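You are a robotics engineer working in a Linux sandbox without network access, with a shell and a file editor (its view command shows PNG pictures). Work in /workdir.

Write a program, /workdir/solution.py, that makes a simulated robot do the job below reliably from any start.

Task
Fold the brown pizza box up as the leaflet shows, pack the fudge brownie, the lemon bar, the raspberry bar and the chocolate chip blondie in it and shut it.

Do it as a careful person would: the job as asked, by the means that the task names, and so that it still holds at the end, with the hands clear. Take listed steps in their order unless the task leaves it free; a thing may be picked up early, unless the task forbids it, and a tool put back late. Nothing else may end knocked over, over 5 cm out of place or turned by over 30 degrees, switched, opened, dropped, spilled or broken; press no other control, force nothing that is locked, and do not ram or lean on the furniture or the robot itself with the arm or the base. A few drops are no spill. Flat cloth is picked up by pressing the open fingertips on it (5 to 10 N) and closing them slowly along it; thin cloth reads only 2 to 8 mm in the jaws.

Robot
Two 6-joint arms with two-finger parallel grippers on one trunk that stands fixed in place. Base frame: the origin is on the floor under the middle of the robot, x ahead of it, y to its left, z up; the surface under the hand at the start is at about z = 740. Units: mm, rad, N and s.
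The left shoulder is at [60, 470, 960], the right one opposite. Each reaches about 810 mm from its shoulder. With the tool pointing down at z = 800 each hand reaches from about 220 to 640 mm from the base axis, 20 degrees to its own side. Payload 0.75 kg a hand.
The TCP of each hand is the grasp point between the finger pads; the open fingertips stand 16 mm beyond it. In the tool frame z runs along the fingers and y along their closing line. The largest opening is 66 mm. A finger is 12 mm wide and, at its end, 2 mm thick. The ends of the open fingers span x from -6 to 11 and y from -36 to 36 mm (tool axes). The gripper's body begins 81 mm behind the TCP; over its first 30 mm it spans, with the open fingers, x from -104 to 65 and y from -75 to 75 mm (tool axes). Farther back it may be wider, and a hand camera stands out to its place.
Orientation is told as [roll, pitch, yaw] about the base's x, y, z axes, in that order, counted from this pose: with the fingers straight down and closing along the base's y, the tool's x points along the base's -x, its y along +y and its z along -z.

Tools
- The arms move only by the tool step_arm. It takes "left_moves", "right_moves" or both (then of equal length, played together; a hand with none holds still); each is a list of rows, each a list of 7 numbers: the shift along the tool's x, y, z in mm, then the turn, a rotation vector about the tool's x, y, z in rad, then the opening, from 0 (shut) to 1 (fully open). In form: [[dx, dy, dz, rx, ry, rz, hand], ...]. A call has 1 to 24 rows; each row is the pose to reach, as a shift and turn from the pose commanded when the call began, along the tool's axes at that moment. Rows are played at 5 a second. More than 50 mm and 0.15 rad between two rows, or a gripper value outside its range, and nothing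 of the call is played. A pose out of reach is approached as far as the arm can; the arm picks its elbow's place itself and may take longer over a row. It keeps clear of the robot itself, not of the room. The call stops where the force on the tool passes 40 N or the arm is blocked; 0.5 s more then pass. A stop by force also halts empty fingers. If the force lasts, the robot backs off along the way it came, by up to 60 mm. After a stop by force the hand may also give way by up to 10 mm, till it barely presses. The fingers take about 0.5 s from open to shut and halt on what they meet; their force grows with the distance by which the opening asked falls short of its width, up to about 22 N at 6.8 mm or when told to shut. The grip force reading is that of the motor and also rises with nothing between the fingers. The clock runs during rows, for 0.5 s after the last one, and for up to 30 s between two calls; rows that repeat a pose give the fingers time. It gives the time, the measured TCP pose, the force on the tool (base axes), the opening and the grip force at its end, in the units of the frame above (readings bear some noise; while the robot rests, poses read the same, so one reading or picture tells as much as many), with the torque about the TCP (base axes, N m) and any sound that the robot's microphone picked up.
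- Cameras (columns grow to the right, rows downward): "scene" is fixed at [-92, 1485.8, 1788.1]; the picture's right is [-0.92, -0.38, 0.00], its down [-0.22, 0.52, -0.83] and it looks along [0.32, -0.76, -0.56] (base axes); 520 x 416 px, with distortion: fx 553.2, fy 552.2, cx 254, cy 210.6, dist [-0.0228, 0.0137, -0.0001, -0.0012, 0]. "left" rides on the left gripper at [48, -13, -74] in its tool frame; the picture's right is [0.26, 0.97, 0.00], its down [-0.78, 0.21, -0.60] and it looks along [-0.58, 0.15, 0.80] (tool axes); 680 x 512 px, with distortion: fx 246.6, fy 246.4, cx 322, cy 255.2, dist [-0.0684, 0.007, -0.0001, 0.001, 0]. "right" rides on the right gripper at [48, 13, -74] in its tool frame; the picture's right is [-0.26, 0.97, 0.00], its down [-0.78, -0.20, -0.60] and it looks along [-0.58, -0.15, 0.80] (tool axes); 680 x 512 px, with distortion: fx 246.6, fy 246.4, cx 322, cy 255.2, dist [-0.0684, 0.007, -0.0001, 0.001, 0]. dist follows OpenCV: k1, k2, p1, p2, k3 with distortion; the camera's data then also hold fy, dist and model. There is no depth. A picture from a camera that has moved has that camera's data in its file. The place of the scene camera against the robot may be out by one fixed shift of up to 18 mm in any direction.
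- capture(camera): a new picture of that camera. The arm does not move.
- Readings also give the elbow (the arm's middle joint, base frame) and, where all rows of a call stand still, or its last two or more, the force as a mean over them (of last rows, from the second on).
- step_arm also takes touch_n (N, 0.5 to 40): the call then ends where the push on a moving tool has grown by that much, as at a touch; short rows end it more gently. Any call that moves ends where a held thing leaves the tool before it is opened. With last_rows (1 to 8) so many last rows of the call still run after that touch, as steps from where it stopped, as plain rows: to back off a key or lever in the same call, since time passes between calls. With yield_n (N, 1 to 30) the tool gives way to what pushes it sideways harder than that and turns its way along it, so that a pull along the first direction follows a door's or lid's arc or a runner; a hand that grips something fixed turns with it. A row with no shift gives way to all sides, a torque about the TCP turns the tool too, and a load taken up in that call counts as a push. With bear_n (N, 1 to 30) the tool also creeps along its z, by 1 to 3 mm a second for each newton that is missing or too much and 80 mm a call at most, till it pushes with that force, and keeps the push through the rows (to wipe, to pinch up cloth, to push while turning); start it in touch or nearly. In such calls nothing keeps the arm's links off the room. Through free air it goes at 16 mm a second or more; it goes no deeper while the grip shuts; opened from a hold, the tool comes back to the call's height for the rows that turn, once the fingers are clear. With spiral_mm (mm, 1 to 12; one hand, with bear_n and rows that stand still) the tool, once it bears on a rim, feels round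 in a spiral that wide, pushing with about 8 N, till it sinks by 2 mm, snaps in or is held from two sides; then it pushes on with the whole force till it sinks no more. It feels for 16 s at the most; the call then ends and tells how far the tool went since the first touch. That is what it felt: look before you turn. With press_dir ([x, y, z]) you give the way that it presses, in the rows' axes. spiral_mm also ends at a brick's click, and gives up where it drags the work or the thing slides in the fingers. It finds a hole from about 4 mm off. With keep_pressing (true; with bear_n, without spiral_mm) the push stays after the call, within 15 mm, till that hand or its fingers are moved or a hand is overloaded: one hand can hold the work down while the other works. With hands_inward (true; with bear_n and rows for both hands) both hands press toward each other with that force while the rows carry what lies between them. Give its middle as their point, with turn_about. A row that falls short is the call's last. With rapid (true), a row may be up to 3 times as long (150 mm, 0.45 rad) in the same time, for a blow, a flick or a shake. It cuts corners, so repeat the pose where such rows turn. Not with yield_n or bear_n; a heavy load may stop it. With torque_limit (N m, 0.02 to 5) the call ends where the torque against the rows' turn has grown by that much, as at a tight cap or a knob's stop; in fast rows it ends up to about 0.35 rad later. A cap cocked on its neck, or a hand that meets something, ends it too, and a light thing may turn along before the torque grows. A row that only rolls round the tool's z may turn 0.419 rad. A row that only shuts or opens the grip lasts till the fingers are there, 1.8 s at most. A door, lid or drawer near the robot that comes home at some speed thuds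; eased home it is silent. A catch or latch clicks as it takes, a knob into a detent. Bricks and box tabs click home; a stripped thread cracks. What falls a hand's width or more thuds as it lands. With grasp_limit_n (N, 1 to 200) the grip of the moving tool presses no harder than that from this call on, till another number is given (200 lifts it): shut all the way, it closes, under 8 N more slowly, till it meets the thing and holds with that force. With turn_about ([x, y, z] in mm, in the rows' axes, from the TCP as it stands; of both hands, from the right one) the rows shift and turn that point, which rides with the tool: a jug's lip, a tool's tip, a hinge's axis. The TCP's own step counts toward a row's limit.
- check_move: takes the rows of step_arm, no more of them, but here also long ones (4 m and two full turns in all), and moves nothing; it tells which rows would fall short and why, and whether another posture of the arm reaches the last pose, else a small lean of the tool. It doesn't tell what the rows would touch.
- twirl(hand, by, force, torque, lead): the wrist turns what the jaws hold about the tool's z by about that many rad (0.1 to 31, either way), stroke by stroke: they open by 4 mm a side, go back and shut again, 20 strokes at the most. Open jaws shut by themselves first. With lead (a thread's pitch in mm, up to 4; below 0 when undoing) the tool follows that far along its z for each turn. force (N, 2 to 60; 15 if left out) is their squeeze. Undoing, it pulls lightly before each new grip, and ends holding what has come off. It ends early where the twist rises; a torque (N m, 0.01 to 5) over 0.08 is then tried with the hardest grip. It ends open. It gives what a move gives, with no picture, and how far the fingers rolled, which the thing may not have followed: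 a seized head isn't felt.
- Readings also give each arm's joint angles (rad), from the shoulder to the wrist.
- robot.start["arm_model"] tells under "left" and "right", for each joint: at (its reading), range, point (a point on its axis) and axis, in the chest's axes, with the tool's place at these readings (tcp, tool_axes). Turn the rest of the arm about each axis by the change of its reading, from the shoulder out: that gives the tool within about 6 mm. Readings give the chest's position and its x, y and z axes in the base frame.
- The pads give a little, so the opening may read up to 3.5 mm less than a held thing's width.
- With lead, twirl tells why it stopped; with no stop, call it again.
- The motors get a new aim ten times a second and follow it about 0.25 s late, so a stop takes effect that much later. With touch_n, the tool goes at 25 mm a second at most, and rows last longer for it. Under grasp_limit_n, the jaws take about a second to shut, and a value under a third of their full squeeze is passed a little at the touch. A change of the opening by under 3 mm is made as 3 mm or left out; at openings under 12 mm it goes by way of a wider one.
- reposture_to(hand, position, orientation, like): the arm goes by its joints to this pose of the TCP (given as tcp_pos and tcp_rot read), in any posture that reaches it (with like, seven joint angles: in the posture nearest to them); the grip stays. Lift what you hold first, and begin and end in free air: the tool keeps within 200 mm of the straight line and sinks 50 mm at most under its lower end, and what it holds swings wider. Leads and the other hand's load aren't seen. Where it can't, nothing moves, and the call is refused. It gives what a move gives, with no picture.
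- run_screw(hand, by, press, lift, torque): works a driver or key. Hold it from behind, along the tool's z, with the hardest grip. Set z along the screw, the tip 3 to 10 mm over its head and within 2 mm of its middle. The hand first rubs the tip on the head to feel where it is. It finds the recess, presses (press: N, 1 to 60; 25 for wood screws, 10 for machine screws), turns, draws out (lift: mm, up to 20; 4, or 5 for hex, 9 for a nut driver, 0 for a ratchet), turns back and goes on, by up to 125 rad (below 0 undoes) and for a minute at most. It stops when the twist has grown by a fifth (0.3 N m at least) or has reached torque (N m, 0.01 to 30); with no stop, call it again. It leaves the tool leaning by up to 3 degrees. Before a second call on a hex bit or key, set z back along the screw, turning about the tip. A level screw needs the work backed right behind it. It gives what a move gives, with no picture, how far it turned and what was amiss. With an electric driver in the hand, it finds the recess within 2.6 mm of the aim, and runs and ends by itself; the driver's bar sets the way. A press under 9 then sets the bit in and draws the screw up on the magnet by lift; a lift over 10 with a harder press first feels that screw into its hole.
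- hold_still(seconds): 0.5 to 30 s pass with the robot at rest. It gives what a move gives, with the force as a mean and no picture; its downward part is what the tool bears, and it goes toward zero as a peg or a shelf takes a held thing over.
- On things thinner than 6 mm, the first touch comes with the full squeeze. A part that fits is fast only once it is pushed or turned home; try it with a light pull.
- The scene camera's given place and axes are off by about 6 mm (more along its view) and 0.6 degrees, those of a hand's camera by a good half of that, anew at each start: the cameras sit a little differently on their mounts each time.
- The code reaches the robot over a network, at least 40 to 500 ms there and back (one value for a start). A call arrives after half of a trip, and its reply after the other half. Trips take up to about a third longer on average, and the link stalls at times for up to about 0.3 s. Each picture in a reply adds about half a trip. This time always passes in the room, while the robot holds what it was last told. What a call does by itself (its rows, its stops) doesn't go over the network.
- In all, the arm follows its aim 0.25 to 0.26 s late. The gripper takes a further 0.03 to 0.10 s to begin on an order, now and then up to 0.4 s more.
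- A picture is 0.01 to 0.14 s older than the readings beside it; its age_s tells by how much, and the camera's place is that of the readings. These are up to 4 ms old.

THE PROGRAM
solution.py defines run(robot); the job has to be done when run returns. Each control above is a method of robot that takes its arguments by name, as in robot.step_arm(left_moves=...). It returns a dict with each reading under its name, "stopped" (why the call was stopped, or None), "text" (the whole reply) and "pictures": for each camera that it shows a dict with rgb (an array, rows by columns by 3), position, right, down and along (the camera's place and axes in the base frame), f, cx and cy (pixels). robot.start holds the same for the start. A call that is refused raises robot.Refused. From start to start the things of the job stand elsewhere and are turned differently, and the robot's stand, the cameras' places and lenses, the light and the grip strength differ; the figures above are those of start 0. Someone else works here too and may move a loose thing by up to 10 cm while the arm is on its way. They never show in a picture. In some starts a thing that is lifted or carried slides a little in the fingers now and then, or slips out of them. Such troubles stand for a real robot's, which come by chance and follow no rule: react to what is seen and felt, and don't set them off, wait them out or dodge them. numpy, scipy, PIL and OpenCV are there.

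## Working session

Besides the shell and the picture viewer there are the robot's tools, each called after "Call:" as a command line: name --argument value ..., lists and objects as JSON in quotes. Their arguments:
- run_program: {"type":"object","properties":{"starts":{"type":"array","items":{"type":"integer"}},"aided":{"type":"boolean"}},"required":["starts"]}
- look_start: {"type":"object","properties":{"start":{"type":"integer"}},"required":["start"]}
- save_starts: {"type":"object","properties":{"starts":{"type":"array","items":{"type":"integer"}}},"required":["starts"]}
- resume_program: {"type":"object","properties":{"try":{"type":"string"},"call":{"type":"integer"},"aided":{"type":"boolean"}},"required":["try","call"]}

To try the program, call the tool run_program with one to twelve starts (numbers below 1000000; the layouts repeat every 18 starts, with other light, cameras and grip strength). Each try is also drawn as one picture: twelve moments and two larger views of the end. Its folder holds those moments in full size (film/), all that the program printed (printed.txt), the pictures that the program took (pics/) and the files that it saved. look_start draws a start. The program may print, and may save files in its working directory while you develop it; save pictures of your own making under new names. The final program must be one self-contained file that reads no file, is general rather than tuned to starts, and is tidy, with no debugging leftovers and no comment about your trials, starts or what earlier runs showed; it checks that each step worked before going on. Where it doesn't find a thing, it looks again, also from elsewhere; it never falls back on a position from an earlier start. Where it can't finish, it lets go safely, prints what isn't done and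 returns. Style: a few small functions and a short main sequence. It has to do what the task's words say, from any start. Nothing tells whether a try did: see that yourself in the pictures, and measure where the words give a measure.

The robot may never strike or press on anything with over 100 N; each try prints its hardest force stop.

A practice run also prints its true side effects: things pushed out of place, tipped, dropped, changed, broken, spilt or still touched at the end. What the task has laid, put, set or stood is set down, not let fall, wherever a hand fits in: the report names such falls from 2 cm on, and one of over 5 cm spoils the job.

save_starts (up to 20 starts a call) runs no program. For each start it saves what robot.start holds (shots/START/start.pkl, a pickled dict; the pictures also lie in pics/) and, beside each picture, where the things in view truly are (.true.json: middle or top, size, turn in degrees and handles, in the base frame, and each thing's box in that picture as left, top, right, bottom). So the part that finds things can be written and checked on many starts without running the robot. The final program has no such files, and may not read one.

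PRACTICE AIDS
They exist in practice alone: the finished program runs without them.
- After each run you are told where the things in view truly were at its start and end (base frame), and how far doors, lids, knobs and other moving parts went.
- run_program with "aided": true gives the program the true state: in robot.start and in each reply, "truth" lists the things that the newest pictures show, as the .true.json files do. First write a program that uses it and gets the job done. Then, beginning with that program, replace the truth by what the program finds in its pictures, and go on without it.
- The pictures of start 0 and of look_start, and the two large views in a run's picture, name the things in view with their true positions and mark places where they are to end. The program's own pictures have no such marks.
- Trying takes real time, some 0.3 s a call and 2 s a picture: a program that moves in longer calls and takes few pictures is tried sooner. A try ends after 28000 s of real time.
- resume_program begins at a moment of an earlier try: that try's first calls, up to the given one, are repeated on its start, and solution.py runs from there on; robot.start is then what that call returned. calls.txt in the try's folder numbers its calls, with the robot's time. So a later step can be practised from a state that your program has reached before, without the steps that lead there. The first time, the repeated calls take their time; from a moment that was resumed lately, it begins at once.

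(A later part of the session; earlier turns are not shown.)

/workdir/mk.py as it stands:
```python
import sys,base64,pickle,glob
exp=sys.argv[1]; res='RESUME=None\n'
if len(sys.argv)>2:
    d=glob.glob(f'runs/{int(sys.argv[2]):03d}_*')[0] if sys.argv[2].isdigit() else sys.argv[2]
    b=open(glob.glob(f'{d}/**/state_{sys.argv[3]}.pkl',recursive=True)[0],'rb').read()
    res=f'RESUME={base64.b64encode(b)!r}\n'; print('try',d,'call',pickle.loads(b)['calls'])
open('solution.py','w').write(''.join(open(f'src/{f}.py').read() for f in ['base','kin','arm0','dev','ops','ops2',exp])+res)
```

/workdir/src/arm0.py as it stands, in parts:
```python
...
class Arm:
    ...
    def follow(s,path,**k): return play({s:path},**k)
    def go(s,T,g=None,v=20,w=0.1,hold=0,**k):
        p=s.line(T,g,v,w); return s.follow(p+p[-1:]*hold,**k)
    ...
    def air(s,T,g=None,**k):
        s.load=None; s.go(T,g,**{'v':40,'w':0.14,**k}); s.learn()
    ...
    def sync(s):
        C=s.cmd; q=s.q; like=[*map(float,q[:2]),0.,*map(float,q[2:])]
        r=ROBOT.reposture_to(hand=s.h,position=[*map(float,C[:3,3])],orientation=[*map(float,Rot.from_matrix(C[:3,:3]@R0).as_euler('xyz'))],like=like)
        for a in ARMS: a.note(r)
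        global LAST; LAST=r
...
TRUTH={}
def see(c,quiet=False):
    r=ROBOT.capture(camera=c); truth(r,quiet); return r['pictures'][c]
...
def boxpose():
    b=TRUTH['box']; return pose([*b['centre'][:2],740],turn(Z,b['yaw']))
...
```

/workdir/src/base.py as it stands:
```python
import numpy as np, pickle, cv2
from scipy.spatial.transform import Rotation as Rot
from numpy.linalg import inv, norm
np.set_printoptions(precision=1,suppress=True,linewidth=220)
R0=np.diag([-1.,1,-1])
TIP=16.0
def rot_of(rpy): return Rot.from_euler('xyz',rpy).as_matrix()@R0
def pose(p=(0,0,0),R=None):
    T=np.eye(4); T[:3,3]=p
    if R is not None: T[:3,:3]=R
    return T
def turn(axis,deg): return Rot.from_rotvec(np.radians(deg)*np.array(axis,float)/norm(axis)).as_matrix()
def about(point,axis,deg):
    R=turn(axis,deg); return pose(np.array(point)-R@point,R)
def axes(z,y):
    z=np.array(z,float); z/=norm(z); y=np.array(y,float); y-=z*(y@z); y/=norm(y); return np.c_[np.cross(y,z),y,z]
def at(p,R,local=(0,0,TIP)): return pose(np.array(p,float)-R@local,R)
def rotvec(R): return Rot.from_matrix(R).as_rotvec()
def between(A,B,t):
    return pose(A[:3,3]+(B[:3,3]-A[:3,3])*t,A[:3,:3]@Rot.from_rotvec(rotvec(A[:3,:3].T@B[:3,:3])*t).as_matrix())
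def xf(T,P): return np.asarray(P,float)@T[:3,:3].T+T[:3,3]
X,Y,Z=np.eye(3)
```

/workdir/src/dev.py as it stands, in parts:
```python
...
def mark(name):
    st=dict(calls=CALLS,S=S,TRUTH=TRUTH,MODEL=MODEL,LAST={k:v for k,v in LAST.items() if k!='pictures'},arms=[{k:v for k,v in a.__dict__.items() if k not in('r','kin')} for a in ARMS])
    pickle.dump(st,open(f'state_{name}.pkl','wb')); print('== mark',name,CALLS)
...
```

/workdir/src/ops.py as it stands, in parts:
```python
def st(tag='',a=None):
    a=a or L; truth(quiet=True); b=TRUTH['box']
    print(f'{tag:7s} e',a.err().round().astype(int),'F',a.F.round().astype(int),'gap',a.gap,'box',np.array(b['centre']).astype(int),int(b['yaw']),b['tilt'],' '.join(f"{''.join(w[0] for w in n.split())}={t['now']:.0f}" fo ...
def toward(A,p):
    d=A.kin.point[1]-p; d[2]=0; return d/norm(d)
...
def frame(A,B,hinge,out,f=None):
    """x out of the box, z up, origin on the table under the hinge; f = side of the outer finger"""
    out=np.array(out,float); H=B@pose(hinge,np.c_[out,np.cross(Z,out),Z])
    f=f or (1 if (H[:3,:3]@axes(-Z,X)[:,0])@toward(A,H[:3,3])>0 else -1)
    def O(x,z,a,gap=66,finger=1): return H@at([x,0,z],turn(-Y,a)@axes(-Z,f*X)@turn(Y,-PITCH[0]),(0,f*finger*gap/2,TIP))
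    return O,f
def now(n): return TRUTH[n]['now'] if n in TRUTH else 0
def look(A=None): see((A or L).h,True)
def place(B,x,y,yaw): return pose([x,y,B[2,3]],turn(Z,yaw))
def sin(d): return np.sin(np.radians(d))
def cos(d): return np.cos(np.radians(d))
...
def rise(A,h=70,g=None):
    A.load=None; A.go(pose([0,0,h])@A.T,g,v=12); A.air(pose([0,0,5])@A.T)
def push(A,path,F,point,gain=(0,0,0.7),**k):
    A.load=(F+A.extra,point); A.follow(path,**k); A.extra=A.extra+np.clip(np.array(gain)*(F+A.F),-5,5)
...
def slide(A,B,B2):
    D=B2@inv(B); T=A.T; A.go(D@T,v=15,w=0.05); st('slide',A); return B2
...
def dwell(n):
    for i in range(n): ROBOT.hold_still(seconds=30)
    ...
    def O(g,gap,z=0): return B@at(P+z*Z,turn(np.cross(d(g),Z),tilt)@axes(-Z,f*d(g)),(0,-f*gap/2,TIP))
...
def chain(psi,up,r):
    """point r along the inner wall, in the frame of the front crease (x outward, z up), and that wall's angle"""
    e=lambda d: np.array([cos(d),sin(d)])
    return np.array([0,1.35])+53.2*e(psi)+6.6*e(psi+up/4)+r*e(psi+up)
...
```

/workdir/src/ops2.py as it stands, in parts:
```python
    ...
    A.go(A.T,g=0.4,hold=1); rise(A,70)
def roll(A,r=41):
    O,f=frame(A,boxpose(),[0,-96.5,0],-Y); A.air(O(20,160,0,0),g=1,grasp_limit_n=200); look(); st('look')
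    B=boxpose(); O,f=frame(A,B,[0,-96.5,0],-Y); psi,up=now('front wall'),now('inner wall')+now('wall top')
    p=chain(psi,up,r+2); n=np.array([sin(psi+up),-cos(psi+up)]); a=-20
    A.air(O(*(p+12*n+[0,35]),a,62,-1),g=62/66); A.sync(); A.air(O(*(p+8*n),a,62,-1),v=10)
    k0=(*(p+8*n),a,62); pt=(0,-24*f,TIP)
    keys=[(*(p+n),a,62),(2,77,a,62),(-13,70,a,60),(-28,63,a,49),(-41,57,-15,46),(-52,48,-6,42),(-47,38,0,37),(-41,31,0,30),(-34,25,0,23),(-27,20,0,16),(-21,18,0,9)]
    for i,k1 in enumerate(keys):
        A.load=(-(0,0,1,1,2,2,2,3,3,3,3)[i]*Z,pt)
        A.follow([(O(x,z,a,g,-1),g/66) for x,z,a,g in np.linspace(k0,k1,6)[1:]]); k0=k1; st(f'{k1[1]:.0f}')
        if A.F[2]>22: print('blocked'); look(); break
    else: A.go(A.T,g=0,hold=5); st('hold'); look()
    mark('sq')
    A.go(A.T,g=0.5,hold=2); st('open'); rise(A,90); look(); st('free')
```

Call:
resume_program --try "runs/057_start0" --call 638 --aided true

```text
start 0: the program ran to its end; ended at 1516 s after 48 calls; force stops 0; side effects: shoe basket was pushed out of place; picture: runs/058_start0/film.png
truly, at the start (base frame, mm): brown pizza box middle [458.0, 199.0, 741.0], turned 17.0 degrees; fudge brownie middle [595.0, -283.0, 754.0], turned 74.0 degrees; brown pizza box inside top [457.0, 201.0, 743.0], turned 17.0 degrees; lemon bar middle [619.0, -213.0, 754.0], turned 72.0 degrees; raspberry bar middle [491.0, -247.0, 754.0], turned 70.0 degrees; chocolate chip blondie middle [515.0, -177.0, 754.0], turned 68.0 degrees; brown pizza box left front ear middle [380.0, 48.0, 741.0], turned to -0.0 degrees (shut 90.0, open 0.0); brown pizza box left side middle [345.0, 165.0, 741.0], turned to 0.0 degrees (shut 90.0, open 0.0); brown pizza box front wall middle [493.0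, 81.0, 741.0], turned to -0.0 degrees (shut 90.0, open 0.0); brown pizza box left back ear middle [309.0, 282.0, 741.0], turned to 0.0 degrees (shut 90.0, open 0.0); brown pizza box wall top middle [502.0, 52.0, 741.0], turned to -0.0 degrees (shut 90.0, open 0.0); brown pizza box inner wall middle [510.0, 24.0, 741.0], turned to -0.0 degrees (shut 90.0, open 0.0); air vent middle [360.0, -395.0, 751.0], turned -90.0 degrees; bottle collar middle [450.0, -395.0, 752.0], turned -90.0 degrees; small baking sheet middle [555.0, -230.0, 746.0], turned 71.0 degrees; brown pizza box back wall middle [422.0, 317.0, 741.0], turned to -0.0 degrees (shut 90.0, open 0.0)
truly, at the end (base frame, mm): brown pizza box middle [413.0, 250.0, 742.0], turned -7.0 degrees; fudge brownie middle [595.0, -283.0, 754.0], turned 74.0 degrees; brown pizza box inside top [413.0, 252.0, 743.0], turned -7.0 degrees; lemon bar middle [619.0, -213.0, 754.0], turned 72.0 degrees; raspberry bar middle [491.0, -247.0, 754.0], turned 70.0 degrees; chocolate chip blondie middle [515.0, -177.0, 754.0], turned 68.0 degrees; brown pizza box inner wall middle [400.0, 145.0, 797.0], turned to 87.0 degrees (shut 90.0, open 0.0); brown pizza box wall top middle [396.0, 121.0, 786.0], turned to 24.4 degrees (shut 90.0, open 0.0); brown pizza box front wall middle [399.0, 138.0, 762.0], turned to 51.6 degrees (shut 90.0, open 0.0); brown pizza box left front ear middle [339.0, 164.0, 769.0], turned to 86.4 degrees (shut 90.0, open 0.0); brown pizza box right front ear middle [463.0, 148.0, 768.0], turned to 87.2 degrees (shut 90.0, open 0.0); brown pizza box left side middle [322.0, 262.0, 768.0], turned to 88.8 degrees (shut 90.0, open 0.0); brown pizza box right side middle [504.0, 238.0, 768.0], turned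 to 89.8 degrees (shut 90.0, open 0.0); brown pizza box right back ear middle [488.0, 339.0, 768.0], turned to 81.3 degrees (shut 90.0, open 0.0); brown pizza box left back ear middle [362.0, 361.0, 769.0], turned to 68.7 degrees (shut 90.0, open 0.0); brown pizza box back wall middle [429.0, 372.0, 742.0], turned to -0.0 degrees (shut 90.0, open 0.0)
truly, parts that move: brown pizza box left front ear turns from 90 (shut) to 0 (open) degrees: -0 at the start, -0 to 98.6 on the way, 86.4 at the end; brown pizza box left side turns from 90 (shut) to 0 (open) degrees: 0 at the start, 0 to 90.6 on the way, 88.8 at the end; brown pizza box front wall turns from 90 (shut) to 0 (open) degrees: -0 at the start, -0 to 90.6 on the way, 51.6 at the end; brown pizza box left back ear turns from 90 (shut) to 0 (open) degrees: 0 at the start, 0 to 68.8 on the way, 68.7 at the end; brown pizza box wall top turns from 90 (shut) to 0 (open) degrees: -0 at the start, -1.2 to 51.4 on the way, 24.4 at the end; brown pizza box inner wall turns from 90 (shut) to 0 (open) degrees: -0 at the start, -0 to 139.7 on the way, 87 at the end; brown pizza box back wall turns from 90 (shut) to 0 (open) degrees: -0 at the start, -0 to -0 on the way, -0 at the end; brown pizza box right front ear turns from 90 (shut) to 0 (open) degrees: 81.6 at the start, 81.6 to 116 on the way, 87.2 at the end
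last    e [ 0 -4  2] F [-2 -2 20] gap 25.0 box [409 274 742] -6 0 lfe=89 ls=87 fw=85 lbe=69 wt=-1 iw=64 rs=89 rbe=81 rfe=89
  stroke b8 a24:73,g50,F-1/24 a27:85,g41,F-0/18 a30:91,g37,F3/21 a13:85,g25,F3/20 a25:51,g66,F-2/13
rest    e [0 0 0] F [ 4 -2 -1] gap 66.0 box [409 229 742] -7 0 lfe=85 ls=87 fw=50 lbe=69 iw=71 rs=89 rbe=81 rfe=86
== mark f 664
look    e [0 0 0] F [-4  3  0] gap 66.0 box [409 229 742] -7 0 lfe=85 ls=87 fw=50 lbe=69 iw=71 rs=89 rbe=81 rfe=86
86      e [-1 -1 -3] F [ 4 -6 -1] gap 62.0 box [409 229 742] -7 0 lfe=85 ls=87 fw=50 lbe=69 iw=75 rs=89 rbe=81 rfe=86
77      e [ 0 -1 -2] F [ 5 -6 -1] gap 62.0 box [409 231 742] -7 0 lfe=85 ls=87 fw=51 lbe=69 wt=1 iw=90 rs=89 rbe=81 rfe=87
70      e [-1 -2 -4] F [ 3 -5 -1] gap 58.9 box [409 233 742] -7 0 lfe=85 ls=86 fw=57 lbe=69 wt=2 iw=102 rs=89 rbe=81 rfe=87
63      e [-1 -1 -3] F [ 4 -5 -1] gap 48.8 box [410 240 742] -7 0 lfe=86 ls=86 fw=61 lbe=69 wt=3 iw=108 rs=89 rbe=81 rfe=87
57      e [-1 -2 -3] F [ 3 -6  1] gap 45.8 box [410 240 742] -7 0 lfe=99 ls=88 fw=73 lbe=69 wt=3 iw=111 rs=89 rbe=81 rfe=88
48      e [-2 -2 -4] F [ 3 -4  1] gap 42.9 box [410 246 741] -7 0 lfe=89 ls=90 fw=80 lbe=69 wt=4 iw=118 rs=89 rbe=81 rfe=89
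38      e [ 1 -1  3] F [ 1 -1  6] gap 40.3 box [412 245 741] -7 0 lfe=89 ls=90 fw=82 lbe=69 wt=2 iw=123 rs=90 rbe=81 rfe=89
31      e [ 3 -3  0] F [0 1 4] gap 29.5 box [414 239 742] -7 0 lfe=90 ls=90 fw=89 lbe=69 wt=6 iw=135 rs=90 rbe=81 rfe=90
25      e [ 3 -1  0] F [-4  6  7] gap 23.8 box [414 240 742] -7 0 lfe=90 ls=90 fw=90 lbe=69 wt=11 iw=140 rs=90 rbe=81 rfe=90
20      e [3 1 3] F [-3  6  9] gap 20.4 box [414 239 742] -7 0 lfe=90 ls=90 fw=90 lbe=69 wt=20 iw=137 rs=90 rbe=81 rfe=90
18      e [3 0 3] F [-4  6 12] gap 15.1 box [415 238 742] -7 0 lfe=90 ls=90 fw=91 lbe=69 wt=36 iw=131 rs=90 rbe=81 rfe=90
hold    e [ 3 -2  1] F [0 1 6] gap 10.6 box [415 238 742] -7 0 lfe=90 ls=91 fw=91 lbe=69 wt=50 iw=125 rs=91 rbe=81 rfe=90
== mark sq 682
open    e [ 3 -2  1] F [1 0 1] gap 33.5 box [413 231 742] -7 0 lfe=90 ls=91 fw=88 lbe=69 wt=34 iw=116 rs=91 rbe=81 rfe=90
free    e [0 0 0] F [ 0  0 -3] gap 33.2 box [413 250 742] -7 0 lfe=86 ls=89 fw=52 lbe=69 wt=24 iw=87 rs=90 rbe=81 rfe=87
== mark ro 686
```

```bash
cd /workdir
cat > src/e9.py <<'E'
def main():
    A=L; T=A.T; print(LAST['text'])
    A.go(T,g=16/66,hold=1); st('loose')
    A.load=None; A.go(pose([0,0,-7])@T,v=3); A.go(A.T,g=0,hold=5); st('low'); T=A.T
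    for dz in (3,6,8):
        A.load=(-22*Z,(0,0,TIP)); A.go(pose([0,0,-dz])@T,hold=2); st(f'down{dz}')
    look(); mark('sq2')
    A.load=None; A.go(A.T,g=0.5,hold=2); st('open'); rise(A,90); look(); st('free'); mark('ro')
E
python mk.py e9 58 sq
```

```text
try runs/058_start0 call 682
```

Call:
resume_program --try "runs/058_start0" --call 682 --aided true

```text
start 0: the program ran to its end; ended at 1526 s after 11 calls; force stops 0; side effects: shoe basket was pushed out of place; bake box front is still touched; bake box inner is still touched; picture: runs/059_start0/film.png
truly, at the start (base frame, mm): brown pizza box middle [458.0, 199.0, 741.0], turned 17.0 degrees; fudge brownie middle [595.0, -283.0, 754.0], turned 74.0 degrees; brown pizza box inside top [457.0, 201.0, 743.0], turned 17.0 degrees; lemon bar middle [619.0, -213.0, 754.0], turned 72.0 degrees; raspberry bar middle [491.0, -247.0, 754.0], turned 70.0 degrees; chocolate chip blondie middle [515.0, -177.0, 754.0], turned 68.0 degrees; brown pizza box left front ear middle [380.0, 48.0, 741.0], turned to -0.0 degrees (shut 90.0, open 0.0); brown pizza box left side middle [345.0, 165.0, 741.0], turned to 0.0 degrees (shut 90.0, open 0.0); brown pizza box front wall middle [493.0, 81.0, 741.0], turned to -0.0 degrees (shut 90.0, open 0.0); brown pizza box left back ear middle [309.0, 282.0, 741.0], turned to 0.0 degrees (shut 90.0, open 0.0); brown pizza box wall top middle [502.0, 52.0, 741.0], turned to -0.0 degrees (shut 90.0, open 0.0); brown pizza box inner wall middle [510.0, 24.0, 741.0], turned to -0.0 degrees (shut 90.0, open 0.0); air vent middle [360.0, -395.0, 751.0], turned -90.0 degrees; bottle collar middle [450.0, -395.0, 752.0], turned -90.0 degrees; small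 baking sheet middle [555.0, -230.0, 746.0], turned 71.0 degrees; brown pizza box back wall middle [422.0, 317.0, 741.0], turned to -0.0 degrees (shut 90.0, open 0.0)
truly, at the end (base frame, mm): brown pizza box middle [409.0, 225.0, 817.0], turned -7.0 degrees; fudge brownie middle [595.0, -283.0, 754.0], turned 74.0 degrees; brown pizza box inside top [409.0, 227.0, 818.0], turned -7.0 degrees; lemon bar middle [619.0, -213.0, 754.0], turned 72.0 degrees; raspberry bar middle [491.0, -247.0, 754.0], turned 70.0 degrees; chocolate chip blondie middle [515.0, -177.0, 754.0], turned 68.0 degrees; brown pizza box front wall middle [398.0, 134.0, 859.0], turned to 87.4 degrees (shut 90.0, open 0.0); brown pizza box inner wall middle [400.0, 153.0, 866.0], turned to 112.9 degrees (shut 90.0, open 0.0); brown pizza box wall top middle [398.0, 139.0, 887.0], turned to 34.5 degrees (shut 90.0, open 0.0); brown pizza box left side middle [319.0, 241.0, 843.0], turned to 90.6 degrees (shut 90.0, open 0.0); brown pizza box right side middle [500.0, 218.0, 843.0], turned to 90.7 degrees (shut 90.0, open 0.0); brown pizza box right back ear middle [483.0, 317.0, 827.0], turned to 81.3 degrees (shut 90.0, open 0.0); brown pizza box left back ear middle [359.0, 339.0, 827.0], turned to 68.7 degrees (shut 90.0, open 0.0); brown pizza box back wall middle [424.0, 346.0, 796.0], turned to -2.2 degrees (shut 90.0, open 0.0); air vent middle [360.0, -395.0, 751.0], turned -90.0 degrees; bottle collar middle [450.0, -395.0, 752.0], turned -90.0 degrees
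truly, parts that move: brown pizza box left front ear turns from 90 (shut) to 0 (open) degrees: -0 at the start, -0 to 98.6 on the way, 89.5 at the end; brown pizza box left side turns from 90 (shut) to 0 (open) degrees: 0 at the start, 0 to 90.9 on the way, 90.6 at the end; brown pizza box front wall turns from 90 (shut) to 0 (open) degrees: -0 at the start, -0 to 90.6 on the way, 87.4 at the end; brown pizza box left back ear turns from 90 (shut) to 0 (open) degrees: 0 at the start, 0 to 68.8 on the way, 68.7 at the end; brown pizza box wall top turns from 90 (shut) to 0 (open) degrees: -0 at the start, -1.2 to 60.2 on the way, 34.5 at the end; brown pizza box inner wall turns from 90 (shut) to 0 (open) degrees: -0 at the start, -0 to 139.7 on the way, 112.9 at the end; brown pizza box back wall turns from 90 (shut) to 0 (open) degrees: -0 at the start, -2.2 to -0 on the way, -2.2 at the end; brown pizza box right front ear turns from 90 (shut) to 0 (open) degrees: 87.1 at the start, 86.5 to 90.2 on the way, 89.5 at the end
time_s: 1509.9
left_tcp_pos: [402.1, 147.1, 775.2]
left_tcp_rot: [-0.011, -0.007, -0.117]
left_contact_force: [0.2, 1.1, 5.8]
left_mean force: [-1.24, 2.58, 7.52]
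left_moment: [0.06, 0.12, 0.01]
left_finger_gap: 10.6
left_grasp_force: 13.9
left_joint angles: [0.754, 0.663, 0.0, 1.571, 0.007, 0.897, 0.632]
left_elbow: [229.1, 311.2, 1159.9]
right_tcp_pos: [327.5, -302.7, 1018.3]
right_tcp_rot: [0.007, -0.005, 0.0]
right_contact_force: [0.1, 0.6, -0.6]
right_mean force: [0.07, -0.11, 0.2]
right_moment: [0.01, 0.03, 0.0]
right_finger_gap: 66.0
right_grasp_force: 0.1
right_joint angles: [0.557, -0.138, 0.0, 1.868, 0.003, 1.405, 0.555]
right_elbow: [74.8, -461.1, 1264.9]
left joints allow a turn about the tool's z of: [3.665, -2.443]
chest position: [0.2, 0.1, 959.9]
chest axes: [[1.0, 0.0, 0.0], [0.0, 1.0, 0.0], [0.0, 0.0, 1.0]]
loose   e [ 2 -3  1] F [ 1 -1  0] gap 16.5 box [414 235 742] -7 0 lfe=90 ls=91 fw=90 lbe=69 wt=41 iw=126 rs=91 rbe=81 rfe=90
low     e [ 1 -5  1] F [-1 -1  4] gap 8.5 box [414 236 742] -7 0 lfe=90 ls=91 fw=91 lbe=69 wt=57 iw=122 rs=91 rbe=81 rfe=90
down3   e [ 2 -5  1] F [ 1 -1 24] gap 8.6 box [414 236 742] -7 0 lfe=90 ls=91 fw=90 lbe=69 wt=59 iw=120 rs=91 rbe=81 rfe=90
down6   e [ 2 -5  0] F [ 2 -2 24] gap 8.5 box [414 236 742] -7 0 lfe=90 ls=91 fw=90 lbe=69 wt=60 iw=120 rs=91 rbe=81 rfe=90
down8   e [ 2 -5  0] F [ 2 -3 23] gap 8.5 box [414 236 742] -7 0 lfe=90 ls=91 fw=90 lbe=69 wt=60 iw=119 rs=91 rbe=81 rfe=90
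== mark sq2 689
open    e [ 2 -4  0] F [-1  1  2] gap 33.5 box [413 234 741] -7 0 lfe=90 ls=91 fw=89 lbe=69 wt=42 iw=117 rs=91 rbe=81 rfe=90
free    e [0 0 0] F [ 1  0 -3] gap 34.3 box [409 226 816] -7 9 lfe=90 ls=91 fw=87 lbe=69 wt=34 iw=113 bw=-2 rs=91 rbe=81 rfe=90
== mark ro 693
```

```bash
cd /workdir
cat > src/e9.py <<'E'
def main():
    A=L; look(); B=boxpose(); O,f=frame(A,B,[0,-96.5,0],-Y); o=-B[:3,1]
    x=xf(inv(B@pose([0,-96.5,0],np.c_[-Y,np.cross(Z,-Y),Z]))@A.T,(0,0,TIP)); print(x); x=x[0]
    for k in range(3):
        A.load=None; A.go(A.T,g=15/66,hold=1,grasp_limit_n=200); A.go(O(x,26,0,0),v=4); A.go(A.T,g=0,hold=6); st('up'); print(LAST['left_grasp_force'])
        for z in (20,14,8,4):
            x+=2; A.load=(-26*Z+(11 if k else 0)*o,(0,0,TIP)); A.go(O(x,z,0,0),v=2,hold=1); st(f'z{z}')
        if now('wall top')>70: break
        if k==1: dwell(1); st('dwell')
    mark('sq3')
    A.load=None; A.go(A.T,hold=1); A.go(O(x-20,8,0,0),g=1,hold=2); st('open'); rise(A,90); look(); st('free'); mark('ro')
E
python mk.py e9 59 sq2
```

```text
try runs/059_start0 call 689
```

Call:
resume_program --try "runs/059_start0" --call 689 --aided true

```text
start 0: the program ran to its end; ended at 1596 s after 28 calls; force stops 0; side effects: shoe basket was pushed out of place; picture: runs/060_start0/film.png
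truly, at the start (base frame, mm): brown pizza box middle [458.0, 199.0, 741.0], turned 17.0 degrees; fudge brownie middle [595.0, -283.0, 754.0], turned 74.0 degrees; brown pizza box inside top [457.0, 201.0, 743.0], turned 17.0 degrees; lemon bar middle [619.0, -213.0, 754.0], turned 72.0 degrees; raspberry bar middle [491.0, -247.0, 754.0], turned 70.0 degrees; chocolate chip blondie middle [515.0, -177.0, 754.0], turned 68.0 degrees; brown pizza box left front ear middle [380.0, 48.0, 741.0], turned to -0.0 degrees (shut 90.0, open 0.0); brown pizza box left side middle [345.0, 165.0, 741.0], turned to 0.0 degrees (shut 90.0, open 0.0); brown pizza box front wall middle [493.0, 81.0, 741.0], turned to -0.0 degrees (shut 90.0, open 0.0); brown pizza box left back ear middle [309.0, 282.0, 741.0], turned to 0.0 degrees (shut 90.0, open 0.0); brown pizza box wall top middle [502.0, 52.0, 741.0], turned to -0.0 degrees (shut 90.0, open 0.0); brown pizza box inner wall middle [510.0, 24.0, 741.0], turned to -0.0 degrees (shut 90.0, open 0.0); air vent middle [360.0, -395.0, 751.0], turned -90.0 degrees; bottle collar middle [450.0, -395.0, 752.0], turned -90.0 degrees; small baking sheet middle [555.0, -230.0, 746.0], turned 71.0 degrees; brown pizza box back wall middle [422.0, 317.0, 741.0], turned to -0.0 degrees (shut 90.0, open 0.0)
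truly, at the end (base frame, mm): brown pizza box middle [413.0, 239.0, 742.0], turned -7.0 degrees; fudge brownie middle [595.0, -283.0, 754.0], turned 74.0 degrees; brown pizza box inside top [413.0, 240.0, 743.0], turned -7.0 degrees; lemon bar middle [619.0, -213.0, 754.0], turned 72.0 degrees; raspberry bar middle [491.0, -247.0, 754.0], turned 70.0 degrees; chocolate chip blondie middle [515.0, -177.0, 754.0], turned 68.0 degrees; brown pizza box inner wall middle [400.0, 135.0, 795.0], turned to 86.8 degrees (shut 90.0, open 0.0); brown pizza box wall top middle [397.0, 110.0, 787.0], turned to 30.7 degrees (shut 90.0, open 0.0); brown pizza box front wall middle [399.0, 127.0, 762.0], turned to 51.7 degrees (shut 90.0, open 0.0); brown pizza box right front ear middle [463.0, 137.0, 768.0], turned to 87.1 degrees (shut 90.0, open 0.0); brown pizza box left front ear middle [339.0, 152.0, 769.0], turned to 86.4 degrees (shut 90.0, open 0.0); brown pizza box right side middle [504.0, 227.0, 768.0], turned to 89.7 degrees (shut 90.0, open 0.0); brown pizza box left side middle [322.0, 250.0, 768.0], turned to 88.8 degrees (shut 90.0, open 0.0); brown pizza box right back ear middle [488.0, 328.0, 768.0], turned to 81.3 degrees (shut 90.0, open 0.0); brown pizza box left back ear middle [362.0, 350.0, 769.0], turned to 68.7 degrees (shut 90.0, open 0.0); brown pizza box back wall middle [429.0, 361.0, 742.0], turned to -0.0 degrees (shut 90.0, open 0.0)
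truly, parts that move: brown pizza box left front ear turns from 90 (shut) to 0 (open) degrees: -0 at the start, -0 to 86.4 on the way, 86.4 at the end; brown pizza box left side turns from 90 (shut) to 0 (open) degrees: 0 at the start, 0 to 91.1 on the way, 88.8 at the end; brown pizza box front wall turns from 90 (shut) to 0 (open) degrees: -0 at the start, -0 to 90.6 on the way, 51.7 at the end; brown pizza box left back ear turns from 90 (shut) to 0 (open) degrees: 0 at the start, 0 to 68.8 on the way, 68.7 at the end; brown pizza box wall top turns from 90 (shut) to 0 (open) degrees: -0 at the start, -0 to 60.3 on the way, 30.7 at the end; brown pizza box inner wall turns from 90 (shut) to 0 (open) degrees: -0 at the start, -0 to 127.2 on the way, 86.8 at the end; brown pizza box back wall turns from 90 (shut) to 0 (open) degrees: -0 at the start, -2.4 to 0.6 on the way, -0 at the end; brown pizza box right side turns from 90 (shut) to 0 (open) degrees: 90.6 at the start, 89.7 to 91.1 on the way, 89.7 at the end
[-8.9 -4.1  3. ]
up      e [ 0 -1 -3] F [ 1 -1 -2] gap 8.2 box [417 240 763] -7 1 lfe=90 ls=91 fw=90 lbe=69 wt=58 iw=121 bw=-2 rs=91 rbe=81 rfe=90
21.9
z20     e [ -6   7 -18] F [-3  4 18] gap 8.2 box [410 246 744] -7 1 lfe=90 ls=91 fw=90 lbe=69 wt=59 iw=120 bw=-2 rs=91 rbe=81 rfe=90
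z14     e [ -5   8 -12] F [-5  8 29] gap 8.2 box [410 246 743] -7 1 lfe=90 ls=91 fw=90 lbe=69 wt=60 iw=120 bw=-1 rs=91 rbe=81 rfe=90
z8      e [-4  9 -6] F [-8 12 31] gap 8.2 box [411 244 743] -7 1 lfe=90 ls=91 fw=90 lbe=69 wt=60 iw=120 bw=-1 rs=91 rbe=81 rfe=90
z4      e [-3  9 -2] F [-9 13 35] gap 8.2 box [412 242 742] -7 0 lfe=90 ls=91 fw=90 lbe=69 wt=60 iw=120 rs=91 rbe=81 rfe=90
up      e [ 0 -3 -2] F [ 0 -1  0] gap 8.5 box [415 230 761] -7 1 lfe=90 ls=91 fw=90 lbe=69 wt=58 iw=121 bw=-2 rs=91 rbe=81 rfe=90
21.9
z20     e [-13  -4 -18] F [-1  5 16] gap 8.4 box [402 227 742] -8 0 lfe=90 ls=91 fw=90 lbe=69 wt=59 iw=120 rs=91 rbe=81 rfe=90
z14     e [-12  -3 -12] F [-6 10 23] gap 8.4 box [402 226 742] -8 0 lfe=90 ls=91 fw=90 lbe=69 wt=59 iw=120 rs=91 rbe=81 rfe=90
z8      e [-10  -4  -6] F [-8 12 27] gap 8.4 box [404 223 742] -8 0 lfe=90 ls=91 fw=90 lbe=69 wt=60 iw=120 rs=91 rbe=81 rfe=90
z4      e [-9 -4 -2] F [-9 12 31] gap 8.4 box [405 221 741] -8 0 lfe=90 ls=91 fw=90 lbe=69 wt=60 iw=120 rs=91 rbe=81 rfe=90
dwell   e [-9 -4 -2] F [-9 12 31] gap 8.4 box [405 221 741] -8 0 lfe=90 ls=91 fw=90 lbe=69 wt=60 iw=120 rs=91 rbe=81 rfe=90
up      e [-1 -3 -2] F [ 0 -2 -3] gap 8.4 box [413 223 763] -8 0 lfe=90 ls=91 fw=90 lbe=69 wt=58 iw=121 bw=-2 rs=91 rbe=81 rfe=90
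16.7
z20     e [-12  -4 -18] F [-4  7 15] gap 8.5 box [401 220 742] -8 0 lfe=90 ls=91 fw=90 lbe=69 wt=59 iw=120 rs=91 rbe=81 rfe=90
z14     e [-11  -3 -12] F [-4  9 22] gap 8.5 box [402 219 742] -8 0 lfe=90 ls=91 fw=90 lbe=69 wt=60 iw=120 rs=91 rbe=81 rfe=90
z8      e [-9 -3 -6] F [-7 12 28] gap 8.5 box [403 217 742] -8 0 lfe=90 ls=91 fw=90 lbe=69 wt=60 iw=120 rs=91 rbe=81 rfe=90
z4      e [-8 -3 -2] F [-8 13 31] gap 8.5 box [404 214 742] -8 0 lfe=90 ls=91 fw=90 lbe=69 wt=60 iw=120 rs=91 rbe=81 rfe=90
== mark sq3 712
open    e [-1 -1 -4] F [ 3 -3 -2] gap 66.0 box [412 233 741] -7 0 lfe=90 ls=89 fw=57 lbe=69 wt=31 iw=87 rs=90 rbe=81 rfe=90
free    e [0 0 0] F [ 0  1 -3] gap 66.0 box [413 239 742] -7 0 lfe=90 ls=89 fw=52 lbe=69 wt=31 iw=87 rs=90 rbe=81 rfe=90
== mark ro 717
```

```bash
cd /workdir
python - <<'E'
s=open('/workdir/src/ops2.py').read()
s=s[:s.index('def roll')]
s+='''def roll(A,r=41,x0=48):
    hinge=[x0,-96.5,0]
    O,f=frame(A,boxpose(),hinge,-Y); A.air(O(20,160,0,0),g=1,grasp_limit_n=200); look(); st('look')
    B=boxpose(); O,f=frame(A,B,hinge,-Y); psi,up=now('front wall'),now('inner wall')+now('wall top')
    p=chain(psi,up,r+2); n=np.array([sin(psi+up),-cos(psi+up)]); a=-20
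    A.air(O(*(p+12*n+[0,35]),a,62,-1),g=62/66); A.sync(); A.air(O(*(p+8*n),a,62,-1),v=10)
    k0=(*(p+8*n),a,62); pt=(0,-24*f,TIP)
    keys=[(*(p+n),a,62),(2,77,a,62),(-13,70,a,60),(-28,63,a,49),(-41,57,-15,46),(-52,48,-6,42),(-47,38,0,37),(-41,31,0,30),(-34,24,0,23),(-27,17,0,16),(-21,12,0,9)]
    for i,k1 in enumerate(keys):
        if i and k1[1]>keys[0][1]-3: continue
        A.load=(-(0,0,1,1,2,2,2,3,3,3,3)[i]*Z,pt)
        A.follow([(O(x,z,a,g,-1),g/66) for x,z,a,g in np.linspace(k0,k1,6)[1:]]); k0=k1; st(f'{k1[1]:.0f}')
        if A.F[2]>22: raise RuntimeError('blocked')
    A.go(A.T,g=0,hold=5); st('hold')
def lean(A,p,tilt,yaw=None,local=(0,0,TIP)):
    d=-toward(A,p) if yaw is None else np.array([cos(yaw),sin(yaw),0]); z=d*sin(tilt)-Z*cos(tilt)
    return at(p,axes(z,np.cross(Z,d)),local)
def seat():
    look(); B=boxpose(); P=lambda y,z: lean(R,xf(B,[-68,-96.5+y,z]),60,yaw=TRUTH['box']['yaw']+78,local=(11,0,TIP))
    R.air(P(-60,170),g=0); R.sync(); R.air(P(-20,90)); R.air(P(20,72),v=12); st('near',R); see('right',True); see('scene',True)
    L.go(L.T,g=0,hold=3,grasp_limit_n=10)
    R.go(P(20,55),v=3); R.extra=np.zeros(3); st('touch',R)
    for N in (10,18,24,29,33):
        for i in range(2): push(R,[(P(20,55),0)]*3,-N*Z,(15,0,0))
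        st(f'N{N}',R)
        if now('wall top')>80: break
    R.load=None; R.go(P(20,75),v=4); R.air(P(-60,170)); st('R off')
    L.load=None; L.go(L.T,g=1,hold=2); st('open'); rise(L,90); look(); st('free')
'''
open('/workdir/src/ops2.py','w').write(s)
E
cat > src/e9.py <<'E'
def main():
    roll(L); slide(L,boxpose(),place(boxpose(),405,200,-4)); mark('sq'); seat(); mark('ro')
E
python mk.py e9 60 ro; cat off.py | head -30
```

```text
try runs/060_start0 call 717
exec(open('/workdir/src/base.py').read()); exec(open('/workdir/src/kin.py').read())
ST=pickle.load(open('/workdir/shots/0/start.pkl','rb'))
KIN={h:Kin(ST['arm_model'][h],np.array([0,0,960.])) for h in('left','right')}
```

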